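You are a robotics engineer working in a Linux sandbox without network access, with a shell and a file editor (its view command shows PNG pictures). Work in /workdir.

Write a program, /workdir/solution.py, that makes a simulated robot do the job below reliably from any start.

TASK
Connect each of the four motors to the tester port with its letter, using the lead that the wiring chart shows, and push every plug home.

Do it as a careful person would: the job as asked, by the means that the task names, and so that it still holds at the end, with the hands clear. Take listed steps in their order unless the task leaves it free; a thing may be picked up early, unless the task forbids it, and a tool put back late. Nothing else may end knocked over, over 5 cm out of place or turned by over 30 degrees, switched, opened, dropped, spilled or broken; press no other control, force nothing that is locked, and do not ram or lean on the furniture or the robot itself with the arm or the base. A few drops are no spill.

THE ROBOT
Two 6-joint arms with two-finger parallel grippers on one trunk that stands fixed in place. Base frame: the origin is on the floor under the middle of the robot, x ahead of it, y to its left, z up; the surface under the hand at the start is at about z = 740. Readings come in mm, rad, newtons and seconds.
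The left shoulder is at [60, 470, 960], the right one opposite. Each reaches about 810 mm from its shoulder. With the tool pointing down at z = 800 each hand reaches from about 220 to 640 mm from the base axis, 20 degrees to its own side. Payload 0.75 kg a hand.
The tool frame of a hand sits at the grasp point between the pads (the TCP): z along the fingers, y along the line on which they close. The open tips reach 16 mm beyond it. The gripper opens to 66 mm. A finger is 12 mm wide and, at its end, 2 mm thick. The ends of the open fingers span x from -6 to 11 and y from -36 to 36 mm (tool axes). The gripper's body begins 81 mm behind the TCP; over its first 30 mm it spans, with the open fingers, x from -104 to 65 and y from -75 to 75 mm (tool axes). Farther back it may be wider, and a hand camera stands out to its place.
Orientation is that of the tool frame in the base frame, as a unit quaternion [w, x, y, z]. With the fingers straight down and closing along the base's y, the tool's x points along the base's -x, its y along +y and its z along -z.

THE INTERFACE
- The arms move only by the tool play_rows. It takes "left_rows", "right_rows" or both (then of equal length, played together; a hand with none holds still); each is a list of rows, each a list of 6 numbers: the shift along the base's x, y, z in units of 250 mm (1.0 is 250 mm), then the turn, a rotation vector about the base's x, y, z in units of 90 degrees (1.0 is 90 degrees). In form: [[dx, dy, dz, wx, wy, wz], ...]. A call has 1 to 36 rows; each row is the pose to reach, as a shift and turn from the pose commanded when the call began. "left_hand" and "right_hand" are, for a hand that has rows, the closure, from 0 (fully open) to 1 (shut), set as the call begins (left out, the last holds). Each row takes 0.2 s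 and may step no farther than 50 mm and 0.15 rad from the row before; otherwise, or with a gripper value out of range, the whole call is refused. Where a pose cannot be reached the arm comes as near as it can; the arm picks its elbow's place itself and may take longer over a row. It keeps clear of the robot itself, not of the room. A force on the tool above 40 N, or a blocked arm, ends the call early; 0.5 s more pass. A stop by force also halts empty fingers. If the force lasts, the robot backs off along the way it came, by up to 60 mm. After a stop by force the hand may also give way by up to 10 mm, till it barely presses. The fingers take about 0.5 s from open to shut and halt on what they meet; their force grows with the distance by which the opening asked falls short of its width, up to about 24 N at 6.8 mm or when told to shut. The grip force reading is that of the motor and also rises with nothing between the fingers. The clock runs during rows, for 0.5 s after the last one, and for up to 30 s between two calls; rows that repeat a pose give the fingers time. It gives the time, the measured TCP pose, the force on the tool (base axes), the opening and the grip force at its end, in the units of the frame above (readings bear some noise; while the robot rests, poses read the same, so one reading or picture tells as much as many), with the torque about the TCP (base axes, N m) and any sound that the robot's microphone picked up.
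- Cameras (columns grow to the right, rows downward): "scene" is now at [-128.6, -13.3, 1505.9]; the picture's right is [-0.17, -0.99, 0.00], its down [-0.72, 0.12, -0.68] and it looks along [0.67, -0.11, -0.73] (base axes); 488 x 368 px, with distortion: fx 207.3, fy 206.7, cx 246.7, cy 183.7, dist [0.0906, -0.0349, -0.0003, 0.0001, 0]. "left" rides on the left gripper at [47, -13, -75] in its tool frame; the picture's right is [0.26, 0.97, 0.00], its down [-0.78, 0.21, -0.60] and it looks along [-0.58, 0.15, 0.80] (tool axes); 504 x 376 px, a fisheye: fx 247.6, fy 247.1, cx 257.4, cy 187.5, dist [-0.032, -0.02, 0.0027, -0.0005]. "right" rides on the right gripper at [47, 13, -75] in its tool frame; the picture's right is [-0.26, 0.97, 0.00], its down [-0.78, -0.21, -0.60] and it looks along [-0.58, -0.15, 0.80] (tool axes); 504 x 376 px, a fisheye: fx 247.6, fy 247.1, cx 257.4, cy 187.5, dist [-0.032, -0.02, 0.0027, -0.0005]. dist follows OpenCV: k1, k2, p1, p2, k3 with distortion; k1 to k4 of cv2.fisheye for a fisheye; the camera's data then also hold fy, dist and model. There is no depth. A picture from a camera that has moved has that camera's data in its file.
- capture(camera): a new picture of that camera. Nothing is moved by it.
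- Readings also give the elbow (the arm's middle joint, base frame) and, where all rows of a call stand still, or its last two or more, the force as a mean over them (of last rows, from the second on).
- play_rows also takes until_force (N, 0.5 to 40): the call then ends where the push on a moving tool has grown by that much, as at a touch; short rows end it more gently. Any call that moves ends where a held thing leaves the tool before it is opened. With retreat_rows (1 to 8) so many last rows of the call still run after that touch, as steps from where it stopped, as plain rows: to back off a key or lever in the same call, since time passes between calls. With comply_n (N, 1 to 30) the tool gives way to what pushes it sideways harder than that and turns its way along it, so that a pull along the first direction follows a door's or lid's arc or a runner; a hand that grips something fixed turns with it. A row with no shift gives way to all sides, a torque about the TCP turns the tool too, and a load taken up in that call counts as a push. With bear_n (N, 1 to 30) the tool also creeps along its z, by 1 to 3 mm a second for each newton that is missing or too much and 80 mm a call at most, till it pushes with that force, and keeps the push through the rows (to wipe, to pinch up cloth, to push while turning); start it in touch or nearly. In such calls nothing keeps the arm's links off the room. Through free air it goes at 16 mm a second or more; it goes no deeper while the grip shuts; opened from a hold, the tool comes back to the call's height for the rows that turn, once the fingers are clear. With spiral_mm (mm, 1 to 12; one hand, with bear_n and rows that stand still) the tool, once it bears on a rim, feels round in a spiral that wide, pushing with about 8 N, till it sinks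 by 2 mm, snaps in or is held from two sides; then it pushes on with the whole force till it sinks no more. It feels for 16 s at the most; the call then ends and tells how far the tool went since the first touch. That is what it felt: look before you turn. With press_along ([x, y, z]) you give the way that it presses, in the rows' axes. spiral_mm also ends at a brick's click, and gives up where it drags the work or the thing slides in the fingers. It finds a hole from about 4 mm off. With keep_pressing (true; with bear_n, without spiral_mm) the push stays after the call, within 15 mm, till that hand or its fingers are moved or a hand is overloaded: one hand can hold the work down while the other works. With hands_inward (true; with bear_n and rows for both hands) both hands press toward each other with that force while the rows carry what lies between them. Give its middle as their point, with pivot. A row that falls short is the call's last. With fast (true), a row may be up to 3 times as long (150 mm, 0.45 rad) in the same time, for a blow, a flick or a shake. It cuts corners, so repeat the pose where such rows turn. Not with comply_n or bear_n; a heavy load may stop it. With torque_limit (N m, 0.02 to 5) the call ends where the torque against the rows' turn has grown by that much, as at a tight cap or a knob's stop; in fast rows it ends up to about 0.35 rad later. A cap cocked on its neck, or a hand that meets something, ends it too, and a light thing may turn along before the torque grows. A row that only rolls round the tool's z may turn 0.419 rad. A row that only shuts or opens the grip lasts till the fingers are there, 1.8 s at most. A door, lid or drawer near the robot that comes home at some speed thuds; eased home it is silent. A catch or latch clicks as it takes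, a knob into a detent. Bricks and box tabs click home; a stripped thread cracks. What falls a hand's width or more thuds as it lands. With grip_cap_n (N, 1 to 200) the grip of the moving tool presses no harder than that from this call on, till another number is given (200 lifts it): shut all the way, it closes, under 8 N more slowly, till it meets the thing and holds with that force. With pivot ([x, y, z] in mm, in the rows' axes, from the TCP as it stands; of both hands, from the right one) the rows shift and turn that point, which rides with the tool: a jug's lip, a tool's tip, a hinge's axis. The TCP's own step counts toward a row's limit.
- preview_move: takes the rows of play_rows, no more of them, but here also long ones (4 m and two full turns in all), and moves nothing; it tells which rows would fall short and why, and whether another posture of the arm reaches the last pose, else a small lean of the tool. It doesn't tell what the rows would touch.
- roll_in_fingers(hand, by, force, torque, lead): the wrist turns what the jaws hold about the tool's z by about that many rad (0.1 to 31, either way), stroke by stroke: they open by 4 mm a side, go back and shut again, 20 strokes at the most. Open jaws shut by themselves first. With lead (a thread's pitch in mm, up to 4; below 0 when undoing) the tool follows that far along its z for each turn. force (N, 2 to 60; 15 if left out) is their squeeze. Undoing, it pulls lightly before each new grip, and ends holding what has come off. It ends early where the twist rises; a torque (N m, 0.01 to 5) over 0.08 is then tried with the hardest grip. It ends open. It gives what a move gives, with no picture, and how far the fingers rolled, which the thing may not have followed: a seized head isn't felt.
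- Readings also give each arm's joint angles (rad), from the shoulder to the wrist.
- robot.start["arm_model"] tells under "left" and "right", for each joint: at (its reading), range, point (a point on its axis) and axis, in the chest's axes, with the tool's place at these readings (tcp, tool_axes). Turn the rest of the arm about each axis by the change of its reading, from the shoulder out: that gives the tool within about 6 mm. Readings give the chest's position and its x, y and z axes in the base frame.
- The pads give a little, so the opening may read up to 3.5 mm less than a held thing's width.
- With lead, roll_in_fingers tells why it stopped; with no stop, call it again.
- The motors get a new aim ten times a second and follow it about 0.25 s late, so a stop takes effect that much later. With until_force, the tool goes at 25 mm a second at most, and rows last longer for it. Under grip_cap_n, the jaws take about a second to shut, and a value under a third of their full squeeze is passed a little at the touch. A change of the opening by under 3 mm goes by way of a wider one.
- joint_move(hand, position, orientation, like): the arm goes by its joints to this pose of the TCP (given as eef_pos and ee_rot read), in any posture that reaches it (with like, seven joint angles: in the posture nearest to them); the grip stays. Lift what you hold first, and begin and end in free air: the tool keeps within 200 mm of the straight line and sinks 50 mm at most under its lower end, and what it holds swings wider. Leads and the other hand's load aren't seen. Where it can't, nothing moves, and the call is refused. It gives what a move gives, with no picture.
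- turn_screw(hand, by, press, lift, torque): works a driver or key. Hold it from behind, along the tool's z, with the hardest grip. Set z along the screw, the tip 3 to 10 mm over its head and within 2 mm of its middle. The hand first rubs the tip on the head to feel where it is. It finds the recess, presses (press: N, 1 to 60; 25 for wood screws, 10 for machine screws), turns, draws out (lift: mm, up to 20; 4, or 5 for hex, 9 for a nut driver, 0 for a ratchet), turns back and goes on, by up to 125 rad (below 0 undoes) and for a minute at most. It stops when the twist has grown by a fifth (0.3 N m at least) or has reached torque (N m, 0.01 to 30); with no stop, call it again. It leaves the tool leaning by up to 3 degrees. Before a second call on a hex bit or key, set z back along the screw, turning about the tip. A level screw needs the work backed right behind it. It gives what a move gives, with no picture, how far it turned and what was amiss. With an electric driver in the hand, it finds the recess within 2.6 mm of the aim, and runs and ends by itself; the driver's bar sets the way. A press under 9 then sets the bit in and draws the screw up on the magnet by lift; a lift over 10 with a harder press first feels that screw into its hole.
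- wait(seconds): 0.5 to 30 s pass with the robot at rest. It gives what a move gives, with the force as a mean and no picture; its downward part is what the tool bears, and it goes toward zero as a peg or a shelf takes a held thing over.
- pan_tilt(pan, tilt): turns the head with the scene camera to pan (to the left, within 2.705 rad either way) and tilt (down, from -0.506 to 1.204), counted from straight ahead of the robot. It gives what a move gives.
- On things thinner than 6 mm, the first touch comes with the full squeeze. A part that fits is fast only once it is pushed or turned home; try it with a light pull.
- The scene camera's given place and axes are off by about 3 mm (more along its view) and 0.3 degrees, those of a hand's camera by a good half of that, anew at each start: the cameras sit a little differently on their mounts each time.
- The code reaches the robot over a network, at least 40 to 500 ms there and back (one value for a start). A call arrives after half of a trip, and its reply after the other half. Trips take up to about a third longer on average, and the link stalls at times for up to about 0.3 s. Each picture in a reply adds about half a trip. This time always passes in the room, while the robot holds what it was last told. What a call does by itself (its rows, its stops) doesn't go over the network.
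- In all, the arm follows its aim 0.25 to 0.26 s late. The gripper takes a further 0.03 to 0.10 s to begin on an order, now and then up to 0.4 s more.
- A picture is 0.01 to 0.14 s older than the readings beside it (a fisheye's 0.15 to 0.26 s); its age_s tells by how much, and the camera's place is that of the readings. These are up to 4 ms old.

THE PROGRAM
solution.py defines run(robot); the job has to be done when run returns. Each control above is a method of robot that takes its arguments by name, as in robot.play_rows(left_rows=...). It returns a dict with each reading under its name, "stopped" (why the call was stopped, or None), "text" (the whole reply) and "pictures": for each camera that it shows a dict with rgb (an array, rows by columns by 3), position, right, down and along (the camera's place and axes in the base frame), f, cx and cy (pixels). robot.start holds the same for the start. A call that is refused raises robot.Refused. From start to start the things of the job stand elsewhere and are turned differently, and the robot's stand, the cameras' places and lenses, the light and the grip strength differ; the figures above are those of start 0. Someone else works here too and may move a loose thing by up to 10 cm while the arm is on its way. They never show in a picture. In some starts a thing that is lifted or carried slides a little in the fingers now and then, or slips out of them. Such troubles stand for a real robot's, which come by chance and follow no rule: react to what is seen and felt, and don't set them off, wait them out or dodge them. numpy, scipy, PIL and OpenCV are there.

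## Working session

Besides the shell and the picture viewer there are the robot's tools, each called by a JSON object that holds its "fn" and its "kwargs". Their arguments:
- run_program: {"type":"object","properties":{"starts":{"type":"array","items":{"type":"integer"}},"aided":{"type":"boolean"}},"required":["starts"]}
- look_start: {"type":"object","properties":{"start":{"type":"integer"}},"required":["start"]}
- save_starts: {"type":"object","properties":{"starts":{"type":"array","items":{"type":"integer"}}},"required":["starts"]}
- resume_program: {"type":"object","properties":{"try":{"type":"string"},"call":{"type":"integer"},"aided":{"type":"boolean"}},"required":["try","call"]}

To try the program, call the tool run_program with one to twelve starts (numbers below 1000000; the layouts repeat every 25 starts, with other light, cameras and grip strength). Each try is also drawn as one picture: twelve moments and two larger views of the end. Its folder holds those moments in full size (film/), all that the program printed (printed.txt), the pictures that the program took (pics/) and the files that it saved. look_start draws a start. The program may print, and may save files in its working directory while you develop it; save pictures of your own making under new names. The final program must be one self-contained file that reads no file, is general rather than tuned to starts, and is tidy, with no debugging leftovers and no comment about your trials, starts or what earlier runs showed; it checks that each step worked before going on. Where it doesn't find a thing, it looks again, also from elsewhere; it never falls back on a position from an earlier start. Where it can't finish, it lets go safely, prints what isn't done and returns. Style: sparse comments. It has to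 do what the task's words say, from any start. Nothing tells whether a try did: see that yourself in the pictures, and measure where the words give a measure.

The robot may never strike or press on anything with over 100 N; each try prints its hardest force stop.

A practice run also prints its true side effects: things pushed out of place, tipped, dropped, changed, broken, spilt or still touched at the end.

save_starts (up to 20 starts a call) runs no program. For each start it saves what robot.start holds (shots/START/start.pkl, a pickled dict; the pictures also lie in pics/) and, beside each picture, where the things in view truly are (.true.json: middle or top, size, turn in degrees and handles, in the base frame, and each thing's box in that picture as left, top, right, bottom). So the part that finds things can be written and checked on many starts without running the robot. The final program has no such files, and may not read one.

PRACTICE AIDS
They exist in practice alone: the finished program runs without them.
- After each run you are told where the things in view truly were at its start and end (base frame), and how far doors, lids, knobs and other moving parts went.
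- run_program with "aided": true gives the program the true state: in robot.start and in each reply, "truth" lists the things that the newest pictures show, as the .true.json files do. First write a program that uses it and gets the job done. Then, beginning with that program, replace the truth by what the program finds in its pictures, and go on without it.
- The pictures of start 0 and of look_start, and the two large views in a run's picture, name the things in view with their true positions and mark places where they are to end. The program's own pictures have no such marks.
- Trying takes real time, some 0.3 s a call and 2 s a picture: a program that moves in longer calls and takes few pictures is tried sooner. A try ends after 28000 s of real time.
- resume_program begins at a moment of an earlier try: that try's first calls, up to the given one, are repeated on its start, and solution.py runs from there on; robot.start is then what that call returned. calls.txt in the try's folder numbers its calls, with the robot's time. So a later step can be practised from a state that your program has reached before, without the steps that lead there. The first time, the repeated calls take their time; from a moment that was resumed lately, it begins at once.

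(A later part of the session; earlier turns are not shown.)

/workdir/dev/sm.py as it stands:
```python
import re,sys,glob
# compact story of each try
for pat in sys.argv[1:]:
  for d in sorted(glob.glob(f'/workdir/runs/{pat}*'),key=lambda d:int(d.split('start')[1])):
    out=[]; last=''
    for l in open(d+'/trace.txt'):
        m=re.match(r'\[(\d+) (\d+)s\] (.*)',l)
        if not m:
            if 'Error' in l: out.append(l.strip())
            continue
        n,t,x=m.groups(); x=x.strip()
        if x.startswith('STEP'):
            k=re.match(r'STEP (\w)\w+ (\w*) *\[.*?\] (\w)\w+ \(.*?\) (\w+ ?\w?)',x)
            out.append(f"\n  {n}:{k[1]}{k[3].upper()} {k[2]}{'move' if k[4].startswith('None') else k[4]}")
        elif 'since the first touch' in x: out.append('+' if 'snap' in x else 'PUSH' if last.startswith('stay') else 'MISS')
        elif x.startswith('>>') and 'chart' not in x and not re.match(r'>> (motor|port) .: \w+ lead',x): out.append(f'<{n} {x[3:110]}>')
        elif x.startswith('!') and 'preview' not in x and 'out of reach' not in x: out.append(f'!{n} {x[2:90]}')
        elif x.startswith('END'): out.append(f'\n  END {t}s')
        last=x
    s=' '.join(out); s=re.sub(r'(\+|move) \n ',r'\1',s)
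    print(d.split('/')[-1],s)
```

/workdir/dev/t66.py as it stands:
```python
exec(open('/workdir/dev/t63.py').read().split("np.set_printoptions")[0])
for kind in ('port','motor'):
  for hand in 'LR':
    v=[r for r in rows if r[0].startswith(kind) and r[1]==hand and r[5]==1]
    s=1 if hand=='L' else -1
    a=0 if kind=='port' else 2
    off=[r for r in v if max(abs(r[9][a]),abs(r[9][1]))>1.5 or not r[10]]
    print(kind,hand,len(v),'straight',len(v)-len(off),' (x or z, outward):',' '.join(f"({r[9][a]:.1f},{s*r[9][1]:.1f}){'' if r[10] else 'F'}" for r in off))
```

{"fn": "run_program", "kwargs": {"starts": [92,75,101,109,106,111,113,114,115,116,103,108]}}

```text
start 92: the program ran to its end; ended at 480 s after 283 calls; force stops 0; side effects: none; picture: runs/060_start92/film.png
truly, at the start (base frame, mm): blue motor lead middle [298.0, -134.0, 744.0]; blue motor plug middle [262.0, 54.0, 746.0], turned 14.0 degrees; blue motor plug middle [310.0, -324.0, 746.0], turned -179.0 degrees; red motor lead middle [325.0, 20.0, 743.0]; red motor plug middle [341.0, 202.0, 746.0], turned 10.0 degrees; red motor plug middle [223.0, -131.0, 746.0], turned 133.0 degrees; yellow motor lead middle [422.0, -86.0, 743.0]; yellow motor plug middle [383.0, 101.0, 746.0], turned 10.0 degrees; yellow motor plug middle [459.0, -274.0, 746.0], turned -174.0 degrees; green motor lead middle [445.0, -57.0, 744.0]; green motor plug middle [476.0, 132.0, 746.0], turned -7.0 degrees; green motor plug middle [401.0, -244.0, 746.0], turned 166.0 degrees; fan bridge middle [305.0, -470.0, 750.0], turned -87.0 degrees; control board middle [455.0, -435.0, 750.0], turned -93.0 degrees
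truly, at the end (base frame, mm): blue motor lead middle [474.0, -122.0, 796.0]; blue motor plug middle [540.0, -28.0, 784.0], turned 89.0 degrees; blue motor plug middle [505.0, -220.0, 779.0], turned -90.0 degrees; red motor lead middle [458.0, 83.0, 780.0]; red motor plug middle [505.0, 118.0, 779.0], turned -91.0 degrees; red motor plug middle [539.0, 47.0, 784.0], turned 90.0 degrees; yellow motor lead middle [464.0, -102.0, 781.0]; yellow motor plug middle [539.0, -67.0, 785.0], turned 90.0 degrees; yellow motor plug middle [505.0, -138.0, 779.0], turned -87.0 degrees; green motor lead middle [482.0, 107.0, 780.0]; green motor plug middle [505.0, 200.0, 779.0], turned -90.0 degrees; green motor plug middle [541.0, 9.0, 784.0], turned 91.0 degrees; control board middle [455.0, -435.0, 750.0], turned -93.0 degrees; fan bridge middle [305.0, -470.0, 750.0], turned -87.0 degrees; towel tray middle [440.0, 455.0, 752.0], turned -90.0 degrees

start 75: the program ran to its end; ended at 493 s after 287 calls; force stops 0; side effects: none; picture: runs/060_start75/film.png
truly, at the start (base frame, mm): blue motor lead middle [275.0, 10.0, 743.0]; blue motor plug middle [258.0, 201.0, 746.0], turned 5.0 degrees; blue motor plug middle [292.0, -182.0, 746.0], turned -175.0 degrees; red motor lead middle [359.0, 33.0, 743.0]; red motor plug middle [376.0, 224.0, 746.0], turned -5.0 degrees; red motor plug middle [342.0, -158.0, 746.0], turned 175.0 degrees; yellow motor lead middle [394.0, -132.0, 743.0]; yellow motor plug middle [368.0, 58.0, 746.0], turned 8.0 degrees; yellow motor plug middle [420.0, -322.0, 746.0], turned -172.0 degrees; green motor lead middle [447.0, -46.0, 744.0]; green motor plug middle [499.0, 138.0, 746.0], turned -14.0 degrees;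 green motor plug middle [382.0, -226.0, 746.0], turned 156.0 degrees; towel tray middle [440.0, 455.0, 752.0], turned -90.0 degrees
truly, at the end (base frame, mm): blue motor lead middle [475.0, -123.0, 796.0]; blue motor plug middle [540.0, -29.0, 784.0], turned 89.0 degrees; blue motor plug middle [505.0, -220.0, 779.0], turned -89.0 degrees; red motor lead middle [457.0, 84.0, 780.0]; red motor plug middle [505.0, 118.0, 779.0], turned -90.0 degrees; red motor plug middle [539.0, 48.0, 785.0], turned 89.0 degrees; yellow motor lead middle [467.0, -98.0, 781.0]; yellow motor plug middle [540.0, -67.0, 784.0], turned 88.0 degrees; yellow motor plug middle [505.0, -138.0, 779.0], turned -90.0 degrees; green motor lead middle [482.0, 108.0, 779.0]; green motor plug middle [505.0, 200.0, 779.0], turned -90.0 degrees; green motor plug middle [540.0, 10.0, 784.0], turned 89.0 degrees; control board middle [455.0, -435.0, 750.0], turned -93.0 degrees; towel tray middle [440.0, 455.0, 752.0], turned -90.0 degrees; fan bridge middle [305.0, -470.0, 750.0], turned -87.0 degrees; wiring chart middle [720.0, -5.0, 873.0], turned -96.0 degrees

start 101: the program ran to its end; ended at 558 s after 305 calls; force stops 0; side effects: none; picture: runs/060_start101/film.png
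truly, at the start (base frame, mm): blue motor lead middle [407.0, 47.0, 743.0]; blue motor plug middle [458.0, 232.0, 746.0], turned -15.0 degrees; blue motor plug middle [357.0, -138.0, 746.0], turned 164.0 degrees; red motor lead middle [343.0, 130.0, 743.0]; red motor plug middle [349.0, 322.0, 746.0], turned -2.0 degrees; red motor plug middle [337.0, -62.0, 746.0], turned 178.0 degrees; yellow motor lead middle [429.0, 53.0, 744.0]; yellow motor plug middle [391.0, 239.0, 746.0], turned 3.0 degrees; yellow motor plug middle [472.0, -132.0, 746.0], turned -176.0 degrees; green motor lead middle [478.0, 106.0, 743.0]; green motor plug middle [469.0, 297.0, 746.0], turned 6.0 degrees; green motor plug middle [484.0, -86.0, 746.0], turned -178.0 degrees; towel tray middle [440.0, 555.0, 752.0], turned -90.0 degrees; wiring chart middle [717.0, 101.0, 873.0], turned -98.0 degrees; fan bridge middle [305.0, -370.0, 750.0], turned -87.0 degrees
truly, at the end (base frame, mm): blue motor lead middle [470.0, -23.0, 800.0]; blue motor plug middle [539.0, 71.0, 784.0], turned 89.0 degrees; blue motor plug middle [505.0, -120.0, 779.0], turned -90.0 degrees; red motor lead middle [459.0, 180.0, 779.0]; red motor plug middle [505.0, 218.0, 779.0], turned -90.0 degrees; red motor plug middle [540.0, 147.0, 784.0], turned 89.0 degrees; yellow motor lead middle [463.0, -1.0, 792.0]; yellow motor plug middle [540.0, 33.0, 784.0], turned 88.0 degrees; yellow motor plug middle [505.0, -38.0, 779.0], turned -90.0 degrees; green motor lead middle [485.0, 206.0, 779.0]; green motor plug middle [505.0, 300.0, 779.0], turned -90.0 degrees; green motor plug middle [540.0, 109.0, 784.0], turned 88.0 degrees; control board middle [455.0, -335.0, 750.0], turned -93.0 degrees; fan bridge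 middle [305.0, -370.0, 750.0], turned -87.0 degrees; towel tray middle [440.0, 555.0, 752.0], turned -90.0 degrees; wiring chart middle [717.0, 101.0, 873.0], turned -98.0 degrees

start 109: the program ran to its end; ended at 677 s after 362 calls; force stops 0; side effects: none; picture: runs/060_start109/film.png
truly, at the start (base frame, mm): blue motor lead middle [295.0, -180.0, 743.0]; blue motor plug middle [275.0, 11.0, 746.0], turned 6.0 degrees; blue motor plug middle [314.0, -371.0, 746.0], turned -174.0 degrees; red motor lead middle [389.0, 26.0, 744.0]; red motor plug middle [321.0, 205.0, 746.0], turned 14.0 degrees; red motor plug middle [484.0, -139.0, 750.0], turned -145.0 degrees; yellow motor lead middle [481.0, -169.0, 743.0]; yellow motor plug middle [487.0, 23.0, 746.0], turned -2.0 degrees; yellow motor plug middle [474.0, -361.0, 746.0], turned 179.0 degrees; green motor lead middle [462.0, -94.0, 743.0]; green motor plug middle [435.0, 96.0, 746.0], turned 7.0 degrees; green motor plug middle [513.0, -277.0, 746.0], turned -156.0 degrees; towel tray middle [440.0, 355.0, 752.0], turned -90.0 degrees
truly, at the end (base frame, mm): blue motor lead middle [473.0, -223.0, 795.0]; blue motor plug middle [540.0, -129.0, 784.0], turned 90.0 degrees; blue motor plug middle [505.0, -320.0, 779.0], turned -90.0 degrees; red motor lead middle [453.0, -18.0, 782.0]; red motor plug middle [505.0, 18.0, 779.0], turned -91.0 degrees; red motor plug middle [539.0, -53.0, 784.0], turned 90.0 degrees; yellow motor lead middle [460.0, -202.0, 784.0]; yellow motor plug middle [539.0, -167.0, 784.0], turned 91.0 degrees; yellow motor plug middle [505.0, -238.0, 779.0], turned -90.0 degrees; green motor lead middle [476.0, 6.0, 779.0]; green motor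 plug middle [505.0, 100.0, 779.0], turned -90.0 degrees; green motor plug middle [540.0, -91.0, 784.0], turned 89.0 degrees; towel tray middle [440.0, 355.0, 752.0], turned -90.0 degrees; control board middle [455.0, -535.0, 750.0], turned -93.0 degrees; fan bridge middle [305.0, -570.0, 750.0], turned -87.0 degrees; wiring chart middle [733.0, -133.0, 873.0], turned -84.0 degrees

start 106: the program ran to its end; ended at 849 s after 423 calls; force stops 1, the hardest at 40 N; side effects: none; picture: runs/060_start106/film.png
truly, at the start (base frame, mm): blue motor lead middle [318.0, -53.0, 743.0]; blue motor plug middle [313.0, 139.0, 746.0], turned 2.0 degrees; blue motor plug middle [323.0, -245.0, 746.0], turned -178.0 degrees; red motor lead middle [471.0, -111.0, 743.0]; red motor plug middle [470.0, 81.0, 746.0], turned 1.0 degrees; red motor plug middle [472.0, -303.0, 746.0], turned -180.0 degrees; yellow motor lead middle [449.0, -56.0, 743.0]; yellow motor plug middle [458.0, 136.0, 746.0], turned -6.0 degrees; yellow motor plug middle [441.0, -247.0, 746.0], turned 177.0 degrees; green motor lead middle [490.0, -27.0, 743.0]; green motor plug middle [496.0, 165.0, 746.0], turned -2.0 degrees; green motor plug middle [484.0, -219.0, 746.0], turned 176.0 degrees; control board middle [455.0, -435.0, 750.0], turned -93.0 degrees; fan bridge middle [305.0, -470.0, 750.0], turned -87.0 degrees; wiring chart middle [719.0, -26.0, 873.0], turned -81.0 degrees
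truly, at the end (base frame, mm): blue motor lead middle [476.0, -123.0, 795.0]; blue motor plug middle [540.0, -28.0, 784.0], turned 92.0 degrees; blue motor plug middle [505.0, -220.0, 779.0], turned -90.0 degrees; red motor lead middle [460.0, 82.0, 780.0]; red motor plug middle [505.0, 118.0, 779.0], turned -90.0 degrees; red motor plug middle [540.0, 47.0, 785.0], turned 89.0 degrees; yellow motor lead middle [462.0, -98.0, 779.0]; yellow motor plug middle [540.0, -67.0, 784.0], turned 90.0 degrees; yellow motor plug middle [505.0, -138.0, 779.0], turned -90.0 degrees; green motor lead middle [484.0, 109.0, 774.0]; green motor plug middle [505.0, 200.0, 779.0], turned -90.0 degrees; green motor plug middle [540.0, 9.0, 784.0], turned 89.0 degrees; control board middle [455.0, -435.0, 750.0], turned -93.0 degrees; fan bridge middle [305.0, -470.0, 750.0], turned -87.0 degrees; towel tray middle [440.0, 455.0, 752.0], turned -90.0 degrees; wiring chart middle [719.0, -26.0, 873.0], turned -81.0 degrees

start 111: the program ran to its end; ended at 506 s after 292 calls; force stops 0; side effects: none; picture: runs/060_start111/film.png
truly, at the start (base frame, mm): blue motor lead middle [311.0, 38.0, 743.0]; blue motor plug middle [282.0, 227.0, 746.0], turned 1.0 degrees; blue motor plug middle [352.0, -149.0, 746.0], turned -170.0 degrees; red motor lead middle [269.0, 18.0, 744.0]; red motor plug middle [338.0, 191.0, 746.0], turned -34.0 degrees; red motor plug middle [283.0, -164.0, 746.0], turned -157.0 degrees; yellow motor lead middle [454.0, 52.0, 743.0]; yellow motor plug middle [473.0, 242.0, 746.0], turned -2.0 degrees; yellow motor plug middle [436.0, -139.0, 746.0], turned 175.0 degrees; green motor lead middle [442.0, 114.0, 744.0]; green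 motor plug middle [401.0, 301.0, 746.0], turned 6.0 degrees; green motor plug middle [487.0, -72.0, 746.0], turned -171.0 degrees; control board middle [455.0, -335.0, 750.0], turned -93.0 degrees; wiring chart middle [703.0, 81.0, 873.0], turned -95.0 degrees; fan bridge middle [305.0, -370.0, 750.0], turned -87.0 degrees
truly, at the end (base frame, mm): blue motor lead middle [474.0, -22.0, 799.0]; blue motor plug middle [539.0, 71.0, 784.0], turned 91.0 degrees; blue motor plug middle [505.0, -120.0, 779.0], turned -90.0 degrees; red motor lead middle [459.0, 184.0, 782.0]; red motor plug middle [505.0, 218.0, 779.0], turned -90.0 degrees; red motor plug middle [540.0, 147.0, 784.0], turned 90.0 degrees; yellow motor lead middle [459.0, -1.0, 785.0]; yellow motor plug middle [540.0, 33.0, 784.0], turned 88.0 degrees; yellow motor plug middle [505.0, -38.0, 779.0], turned -89.0 degrees; green motor lead middle [484.0, 209.0, 779.0]; green motor plug middle [503.0, 300.0, 780.0], turned -91.0 degrees; green motor plug middle [540.0, 109.0, 784.0], turned 89.0 degrees; control board middle [455.0, -335.0, 750.0], turned -93.0 degrees; fan bridge middle [305.0, -370.0, 750.0], turned -87.0 degrees; towel tray middle [440.0, 555.0, 752.0], turned -90.0 degrees; wiring chart middle [703.0, 81.0, 873.0], turned -95.0 degrees

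start 113: the program ran to its end; ended at 602 s after 281 calls; force stops 0; side effects: none; picture: runs/060_start113/film.png
truly, at the start (base frame, mm): blue motor lead middle [292.0, -198.0, 744.0]; blue motor plug middle [306.0, -7.0, 746.0], turned -3.0 degrees; blue motor plug middle [270.0, -388.0, 746.0], turned 173.0 degrees; red motor lead middle [285.0, -157.0, 743.0]; red motor plug middle [259.0, 29.0, 746.0], turned -6.0 degrees; red motor plug middle [336.0, -340.0, 746.0], turned -170.0 degrees; yellow motor lead middle [399.0, -169.0, 744.0]; yellow motor plug middle [422.0, 21.0, 746.0], turned -11.0 degrees; yellow motor plug middle [384.0, -361.0, 746.0], turned 175.0 degrees; green motor lead middle [394.0, -81.0, 743.0]; green motor plug middle [357.0, 103.0, 746.0], turned -3.0 degrees; green motor plug middle [470.0, -256.0, 746.0], turned -157.0 degrees; towel tray middle [440.0, 355.0, 752.0], turned -90.0 degrees; control board middle [455.0, -535.0, 750.0], turned -93.0 degrees; wiring chart middle [707.0, -98.0, 873.0], turned -87.0 degrees; fan bridge middle [305.0, -570.0, 750.0], turned -87.0 degrees
truly, at the end (base frame, mm): blue motor lead middle [473.0, -224.0, 795.0]; blue motor plug middle [540.0, -129.0, 784.0], turned 88.0 degrees; blue motor plug middle [505.0, -320.0, 779.0], turned -88.0 degrees; red motor lead middle [457.0, -16.0, 789.0]; red motor plug middle [505.0, 18.0, 779.0], turned -90.0 degrees; red motor plug middle [540.0, -53.0, 784.0], turned 90.0 degrees; yellow motor lead middle [461.0, -202.0, 781.0]; yellow motor plug middle [540.0, -167.0, 784.0], turned 90.0 degrees; yellow motor plug middle [505.0, -238.0, 779.0], turned -89.0 degrees; green motor lead middle [484.0, 7.0, 779.0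]; green motor plug middle [505.0, 100.0, 779.0], turned -90.0 degrees; green motor plug middle [540.0, -91.0, 784.0], turned 89.0 degrees; towel tray middle [440.0, 355.0, 752.0], turned -90.0 degrees; control board middle [455.0, -535.0, 750.0], turned -93.0 degrees; fan bridge middle [305.0, -570.0, 750.0], turned -87.0 degrees; wiring chart middle [707.0, -98.0, 873.0], turned -87.0 degrees

start 114: the program ran to its end; ended at 628 s after 323 calls; force stops 0; side effects: none; picture: runs/060_start114/film.png
truly, at the start (base frame, mm): blue motor lead middle [331.0, -83.0, 743.0]; blue motor plug middle [319.0, 109.0, 746.0], turned 4.0 degrees; blue motor plug middle [343.0, -274.0, 746.0], turned -176.0 degrees; red motor lead middle [461.0, -89.0, 743.0]; red motor plug middle [464.0, 103.0, 746.0], turned -2.0 degrees; red motor plug middle [461.0, -280.0, 746.0], turned -180.0 degrees; yellow motor lead middle [395.0, -160.0, 743.0]; yellow motor plug middle [376.0, 31.0, 746.0], turned 6.0 degrees; yellow motor plug middle [414.0, -351.0, 746.0], turned -174.0 degrees; green motor lead middle [483.0, -2.0, 744.0]; green motor plug middle [507.0, 188.0, 746.0], turned -6.0 degrees; green motor plug middle [439.0, -188.0, 746.0], turned 161.0 degrees; control board middle [455.0, -485.0, 750.0], turned -93.0 degrees; fan bridge middle [305.0, -520.0, 750.0], turned -87.0 degrees; wiring chart middle [703.0, -30.0, 873.0], turned -94.0 degrees; leaflet middle [684.0, -690.0, 873.0], turned -90.0 degrees
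truly, at the end (base frame, mm): blue motor lead middle [471.0, -173.0, 795.0]; blue motor plug middle [539.0, -78.0, 785.0], turned 89.0 degrees; blue motor plug middle [505.0, -270.0, 779.0], turned -89.0 degrees; red motor lead middle [465.0, 33.0, 779.0]; red motor plug middle [505.0, 68.0, 779.0], turned -90.0 degrees; red motor plug middle [539.0, -3.0, 784.0], turned 89.0 degrees; yellow motor lead middle [462.0, -151.0, 781.0]; yellow motor plug middle [539.0, -117.0, 784.0], turned 91.0 degrees; yellow motor plug middle [505.0, -188.0, 779.0], turned -90.0 degrees; green motor lead middle [480.0, 57.0, 790.0]; green motor plug middle [505.0, 150.0, 779.0], turned -90.0 degrees; green motor plug middle [539.0, -41.0, 784.0], turned 90.0 degrees; control board middle [455.0, -485.0, 750.0], turned -93.0 degrees; towel tray middle [440.0, 405.0, 752.0], turned -90.0 degrees; fan bridge middle [305.0, -520.0, 750.0], turned -87.0 degrees; wiring chart middle [703.0, -30.0, 873.0], turned -94.0 degrees

start 115: the program ran to its end; ended at 1087 s after 617 calls; force stops 2, the hardest at 40 N; side effects: none; picture: runs/060_start115/film.png
truly, at the start (base frame, mm): blue motor lead middle [285.0, -131.0, 743.0]; blue motor plug middle [265.0, 60.0, 746.0], turned 6.0 degrees; blue motor plug middle [306.0, -322.0, 746.0], turned -174.0 degrees; red motor lead middle [461.0, -63.0, 743.0]; red motor plug middle [460.0, 128.0, 746.0], turned -3.0 degrees; red motor plug middle [459.0, -253.0, 746.0], turned 176.0 degrees; yellow motor lead middle [450.0, -67.0, 744.0]; yellow motor plug middle [500.0, 118.0, 746.0], turned -10.0 degrees; yellow motor plug middle [407.0, -253.0, 746.0], turned 173.0 degrees; green motor lead middle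 [414.0, 40.0, 743.0]; green motor plug middle [407.0, 232.0, 746.0], turned 2.0 degrees; green motor plug middle [417.0, -152.0, 749.0], turned 180.0 degrees; wiring chart middle [710.0, -69.0, 873.0], turned -100.0 degrees; control board middle [455.0, -435.0, 750.0], turned -93.0 degrees; fan bridge middle [305.0, -470.0, 750.0], turned -87.0 degrees
truly, at the end (base frame, mm): blue motor lead middle [472.0, -123.0, 798.0]; blue motor plug middle [540.0, -29.0, 784.0], turned 90.0 degrees; blue motor plug middle [505.0, -220.0, 779.0], turned -89.0 degrees; red motor lead middle [472.0, 85.0, 785.0]; red motor plug middle [505.0, 118.0, 779.0], turned -90.0 degrees; red motor plug middle [540.0, 47.0, 784.0], turned -90.0 degrees; yellow motor lead middle [489.0, -97.0, 788.0]; yellow motor plug middle [540.0, -67.0, 784.0], turned 88.0 degrees; yellow motor plug middle [505.0, -138.0, 779.0], turned -90.0 degrees; green motor lead middle [486.0, 104.0, 783.0]; green motor plug middle [504.0, 200.0, 779.0], turned -90.0 degrees; green motor plug middle [540.0, 9.0, 784.0], turned 90.0 degrees; control board middle [455.0, -435.0, 750.0], turned -93.0 degrees; towel tray middle [440.0, 455.0, 752.0], turned -90.0 degrees; fan bridge middle [305.0, -470.0, 750.0], turned -87.0 degrees; wiring chart middle [710.0, -69.0, 873.0], turned -100.0 degrees

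start 116: the program ran to its end; ended at 630 s after 320 calls; force stops 0; side effects: none; picture: runs/060_start116/film.png
truly, at the start (base frame, mm): blue motor lead middle [252.0, 51.0, 743.0]; blue motor plug middle [279.0, 241.0, 746.0], turned -8.0 degrees; blue motor plug middle [225.0, -139.0, 746.0], turned 172.0 degrees; red motor lead middle [307.0, 29.0, 743.0]; red motor plug middle [340.0, 218.0, 746.0], turned -10.0 degrees; red motor plug middle [274.0, -160.0, 746.0], turned 170.0 degrees; yellow motor lead middle [413.0, 5.0, 743.0]; yellow motor plug middle [468.0, 189.0, 746.0], turned -17.0 degrees; yellow motor plug middle [358.0, -179.0, 746.0], turned 163.0 degrees; green motor lead middle [482.0, 99.0, 743.0]; green motor plug middle [489.0, 291.0, 746.0], turned -2.0 degrees; green motor plug middle [475.0, -93.0, 746.0], turned 178.0 degrees; control board middle [455.0, -385.0, 750.0], turned -93.0 degrees; fan bridge middle [305.0, -420.0, 750.0], turned -87.0 degrees
truly, at the end (base frame, mm): blue motor lead middle [478.0, -73.0, 798.0]; blue motor plug middle [540.0, 21.0, 784.0], turned 90.0 degrees; blue motor plug middle [505.0, -169.0, 779.0], turned -90.0 degrees; red motor lead middle [459.0, 133.0, 780.0]; red motor plug middle [505.0, 168.0, 779.0], turned -90.0 degrees; red motor plug middle [540.0, 97.0, 784.0], turned 89.0 degrees; yellow motor lead middle [462.0, -48.0, 780.0]; yellow motor plug middle [539.0, -17.0, 784.0], turned 89.0 degrees; yellow motor plug middle [505.0, -88.0, 779.0], turned -90.0 degrees; green motor lead middle [484.0, 157.0, 778.0]; green motor plug middle [505.0, 250.0, 779.0], turned -90.0 degrees; green motor plug middle [540.0, 59.0, 784.0], turned 90.0 degrees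; control board middle [455.0, -385.0, 750.0], turned -93.0 degrees; fan bridge middle [305.0, -420.0, 750.0], turned -87.0 degrees; towel tray middle [440.0, 505.0, 752.0], turned -90.0 degrees; wiring chart middle [709.0, 56.0, 873.0], turned -85.0 degrees

start 103: the program ran to its end; ended at 667 s after 375 calls; force stops 0; side effects: none; picture: runs/060_start103/film.png
truly, at the start (base frame, mm): blue motor lead middle [279.0, -135.0, 743.0]; blue motor plug middle [297.0, 56.0, 746.0], turned -2.0 degrees; blue motor plug middle [246.0, -324.0, 746.0], turned 169.0 degrees; red motor lead middle [462.0, -47.0, 743.0]; red motor plug middle [448.0, 145.0, 746.0], turned 4.0 degrees; red motor plug middle [464.0, -238.0, 746.0], turned 178.0 degrees; yellow motor lead middle [347.0, -7.0, 743.0]; yellow motor plug middle [303.0, 180.0, 746.0], turned 13.0 degrees; yellow motor plug middle [390.0, -194.0, 746.0], turned -167.0 degrees; green motor lead middle [460.0, 28.0, 744.0]; green motor plug middle [488.0, 217.0, 746.0], turned -4.0 degrees; green motor plug middle [429.0, -161.0, 746.0], turned 174.0 degrees; towel tray middle [440.0, 455.0, 752.0], turned -90.0 degrees; control board middle [455.0, -435.0, 750.0], turned -93.0 degrees; fan bridge middle [305.0, -470.0, 750.0], turned -87.0 degrees
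truly, at the end (base frame, mm): blue motor lead middle [473.0, -123.0, 796.0]; blue motor plug middle [539.0, -29.0, 784.0], turned 90.0 degrees; blue motor plug middle [505.0, -220.0, 780.0], turned -90.0 degrees; red motor lead middle [460.0, 81.0, 779.0]; red motor plug middle [505.0, 118.0, 779.0], turned -90.0 degrees; red motor plug middle [540.0, 47.0, 784.0], turned 90.0 degrees; yellow motor lead middle [465.0, -101.0, 782.0]; yellow motor plug middle [539.0, -67.0, 785.0], turned 88.0 degrees; yellow motor plug middle [505.0, -138.0, 779.0], turned -89.0 degrees; green motor lead middle [477.0, 108.0, 788.0]; green motor plug middle [505.0, 200.0, 779.0], turned -90.0 degrees; green motor plug middle [540.0, 10.0, 784.0], turned 90.0 degrees; control board middle [455.0, -435.0, 750.0], turned -93.0 degrees; towel tray middle [440.0, 455.0, 752.0], turned -90.0 degrees; fan bridge middle [305.0, -470.0, 750.0], turned -87.0 degrees; wiring chart middle [744.0, -74.0, 873.0], turned -80.0 degrees

start 108: the program ran to its end; ended at 543 s after 289 calls; force stops 0; side effects: none; picture: runs/060_start108/film.png
truly, at the start (base frame, mm): blue motor lead middle [281.0, -62.0, 743.0]; blue motor plug middle [244.0, 126.0, 746.0], turned 11.0 degrees; blue motor plug middle [318.0, -250.0, 746.0], turned -169.0 degrees; red motor lead middle [325.0, 81.0, 743.0]; red motor plug middle [296.0, 271.0, 746.0], turned 9.0 degrees; red motor plug middle [354.0, -108.0, 746.0], turned -171.0 degrees; yellow motor lead middle [456.0, -18.0, 743.0]; yellow motor plug middle [409.0, 168.0, 746.0], turned 15.0 degrees; yellow motor plug middle [506.0, -203.0, 746.0], turned -162.0 degrees; green motor lead middle [470.0, 58.0, 743.0];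 green motor plug middle [452.0, 249.0, 746.0], turned 6.0 degrees; green motor plug middle [492.0, -133.0, 746.0], turned -171.0 degrees; fan bridge middle [305.0, -420.0, 750.0], turned -87.0 degrees; control board middle [455.0, -385.0, 750.0], turned -93.0 degrees; wiring chart middle [701.0, -59.0, 873.0], turned -87.0 degrees; towel tray middle [440.0, 505.0, 752.0], turned -90.0 degrees
truly, at the end (base frame, mm): blue motor lead middle [476.0, -74.0, 797.0]; blue motor plug middle [540.0, 20.0, 784.0], turned 91.0 degrees; blue motor plug middle [505.0, -170.0, 779.0], turned -90.0 degrees; red motor lead middle [456.0, 135.0, 781.0]; red motor plug middle [505.0, 168.0, 779.0], turned -90.0 degrees; red motor plug middle [539.0, 97.0, 784.0], turned 88.0 degrees; yellow motor lead middle [464.0, -51.0, 781.0]; yellow motor plug middle [539.0, -17.0, 785.0], turned 91.0 degrees; yellow motor plug middle [505.0, -88.0, 779.0], turned -90.0 degrees; green motor lead middle [483.0, 158.0, 778.0]; green motor plug middle [505.0, 250.0, 779.0], turned -90.0 degrees; green motor plug middle [540.0, 59.0, 784.0], turned 90.0 degrees; control board middle [455.0, -385.0, 750.0], turned -93.0 degrees; fan bridge middle [305.0, -420.0, 750.0], turned -87.0 degrees; towel tray middle [440.0, 505.0, 752.0], turned -90.0 degrees; wiring chart middle [701.0, -59.0, 873.0], turned -87.0 degrees
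```

```bash
cd /workdir && python3 dev/sm.py 060 2>&1 | cut -c1-220 | head -150
```

```text
060_start75 
  30:gR move 50:gL motor Y MISS + 88:gL port Y + 117:yR motor E + 154:yR port E + 177:rL motor X + 209:rL port X + 233:bR motor Z + 261:bR port Z + END 493s
060_start92 
  30:gL motor Y + 56:gL port Y + 83:yR motor E + 113:yR port E + 157:bR motor Z + 184:bR port Z + 210:rL motor X + 242:rL port X + END 480s
060_start101 
  34:gL motor Y + 68:gL move 88:gL port Y + 114:yR motor E MISS + 162:yL port E + 188:bR motor Z + 217:bL port Z + 252:rL motor X + 276:rL port X + END 558s
060_start103 
  42:gL move 60:gL motor Y + 88:gL port Y + 115:rL motor X + 140:rR move 160:rL port X + 195:yR motor E MISS + 233:yR port E !240 play_rows ['stopped in row 2 (right hand): the held thing left the tool; the commanded p <
  248:yR port E MISS + 296:bR motor Z + PUSH 
  327:bR port Z <335 blue lead: the plug has shifted too far in the fingers> 
  343:bR port Z + END 667s
060_start106 
  38:gL move !46 play_rows ['stopped in row 8 (left hand): the held thing left the tool; the commanded po <46 green lead: stopped in row 8 (left hand): the held thing left the tool; the commanded pose is now the measu> 
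  54:gL move 74:gL motor Y + 100:gL port Y + 139:rL motor X !145 play_rows ['stopped in row 1 (left hand): the force on the tool passed its limit at 40 N <145 red lead: the fingers closed to 12.6 mm> 
  153:rR move 171:rR move 189:rR move 207:rL motor X + 233:rL port X + 267:yR motor E + 295:yL CABLEmove 311:yR port E + 337:bR motor Z + 362:bR port Z <373 blue lead: the plug has shifted too far in the fingers> 
  383:bR port Z + END 849s
060_start108 
  34:yL move 48:yR motor E + 78:yR port E + 105:gL motor Y + 135:gL port Y + 171:rL motor X + 194:rL port X + 218:bR motor Z + 247:bL port Z + END 543s
060_start109 
  54:rL motor X + 89:rR port X + 144:gL motor Y + 172:gR port Y + 203:yR move 219:yR motor E + 257:yR CABLEmove 275:yR port E + 301:bR motor Z + 330:bR port Z + END 677s
060_start111 
  42:gL motor Y + 70:gL port Y + 95:yR motor E + 133:yL port E + 175:rL motor X + 203:rL port X + 229:bR motor Z + 258:bL port Z + END 506s
060_start113 
  30:yR motor E + 56:yR port E + 87:gL motor Y + 115:gR port Y + 152:bR motor Z + 190:bR port Z + 216:rL motor X + 243:rR port X + END 602s
060_start114 
  34:gR move 50:gR move 65:gL motor Y + 94:gR port Y + 127:rL motor X + 160:rR port X + 188:yR motor E + 216:yR port E <225 yellow lead: the plug does not sit in the fingers as it should> 
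  235:yR port E + 262:bR motor Z + 289:bR port Z + END 628s
060_start115 
  42:gL motor Y + 68:gL port Y + 101:yR motor E + 129:yR port E 
  149:rL motor X + 176:rR move !188 play_rows ['stopped in row 1 (right hand): the force on the tool passed its limit at 40  
  199:rL port X <211 red lead: the plug does not sit in the fingers as it should> 
  219:yR CABLEmove 233:yR port E + 260:rL port X <262 red lead: it cannot be taken as it lies> 
  268:rL port X <270 red lead: it cannot be taken as it lies> 
  276:rL move 300:rL CABLEmove 320:rL move 342:rL CABLEmove <344 red lead: it is no longer where it was seen> 
  353:bR motor Z MISS + 392:bR port Z + 440:rL CABLEmove !451 play_rows ['stopped in row 1 (left hand): the force on the tool passed its limit at 40 N <451 red lead: the fingers closed to 18.1 mm> 
  477:rL CABLEmove 498:rL move 514:rL move 533:rR move 548:rL move 565:rR move 584:rL port X + END 1087s
060_start116 
  30:gL move 48:gL motor Y + 78:gL port Y + 108:yR motor E + 134:yL CABLEmove 149:yR port E + 177:rL motor X + 205:rL port X + 228:bR move 254:bR motor Z + 284:bL port Z + END 630s
```

```bash
cd /workdir && python3 dev/t66.py 060 2>&1 | tail -30 | cut -c1-200; wc -l src/*
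```

```text
port L 24 straight 10  (x or z, outward): (-4.3,1.3) (-4.3,-0.1) (-1.8,-1.0) (-4.0,-0.7) (-3.3,-0.5) (-2.8,-1.4) (-2.3,-1.6) (-1.0,-2.0) (-1.3,-2.2) (-1.9,-0.2) (-0.8,-1.8) (-3.7,-1.1) (-4.0,-1.1) (0.
port R 24 straight 19  (x or z, outward): (1.3,0.8)F (-3.1,-1.5) (-1.2,-3.1) (-1.3,-2.2) (-1.9,-2.7)
motor L 24 straight 21  (x or z, outward): (3.4,-1.9) (6.8,-2.0) (-6.1,1.7)F
motor R 24 straight 21  (x or z, outward): (-6.0,3.4)F (0.2,0.1)F (-0.2,0.5)F
  107 src/a_geom.py
  145 src/b_view.py
  219 src/c_rig.py
  147 src/d_plug.py
  313 src/e_arm.py
  200 src/f_room.py
  276 src/g_plan.py
  382 src/z_job.py
 1789 total
```

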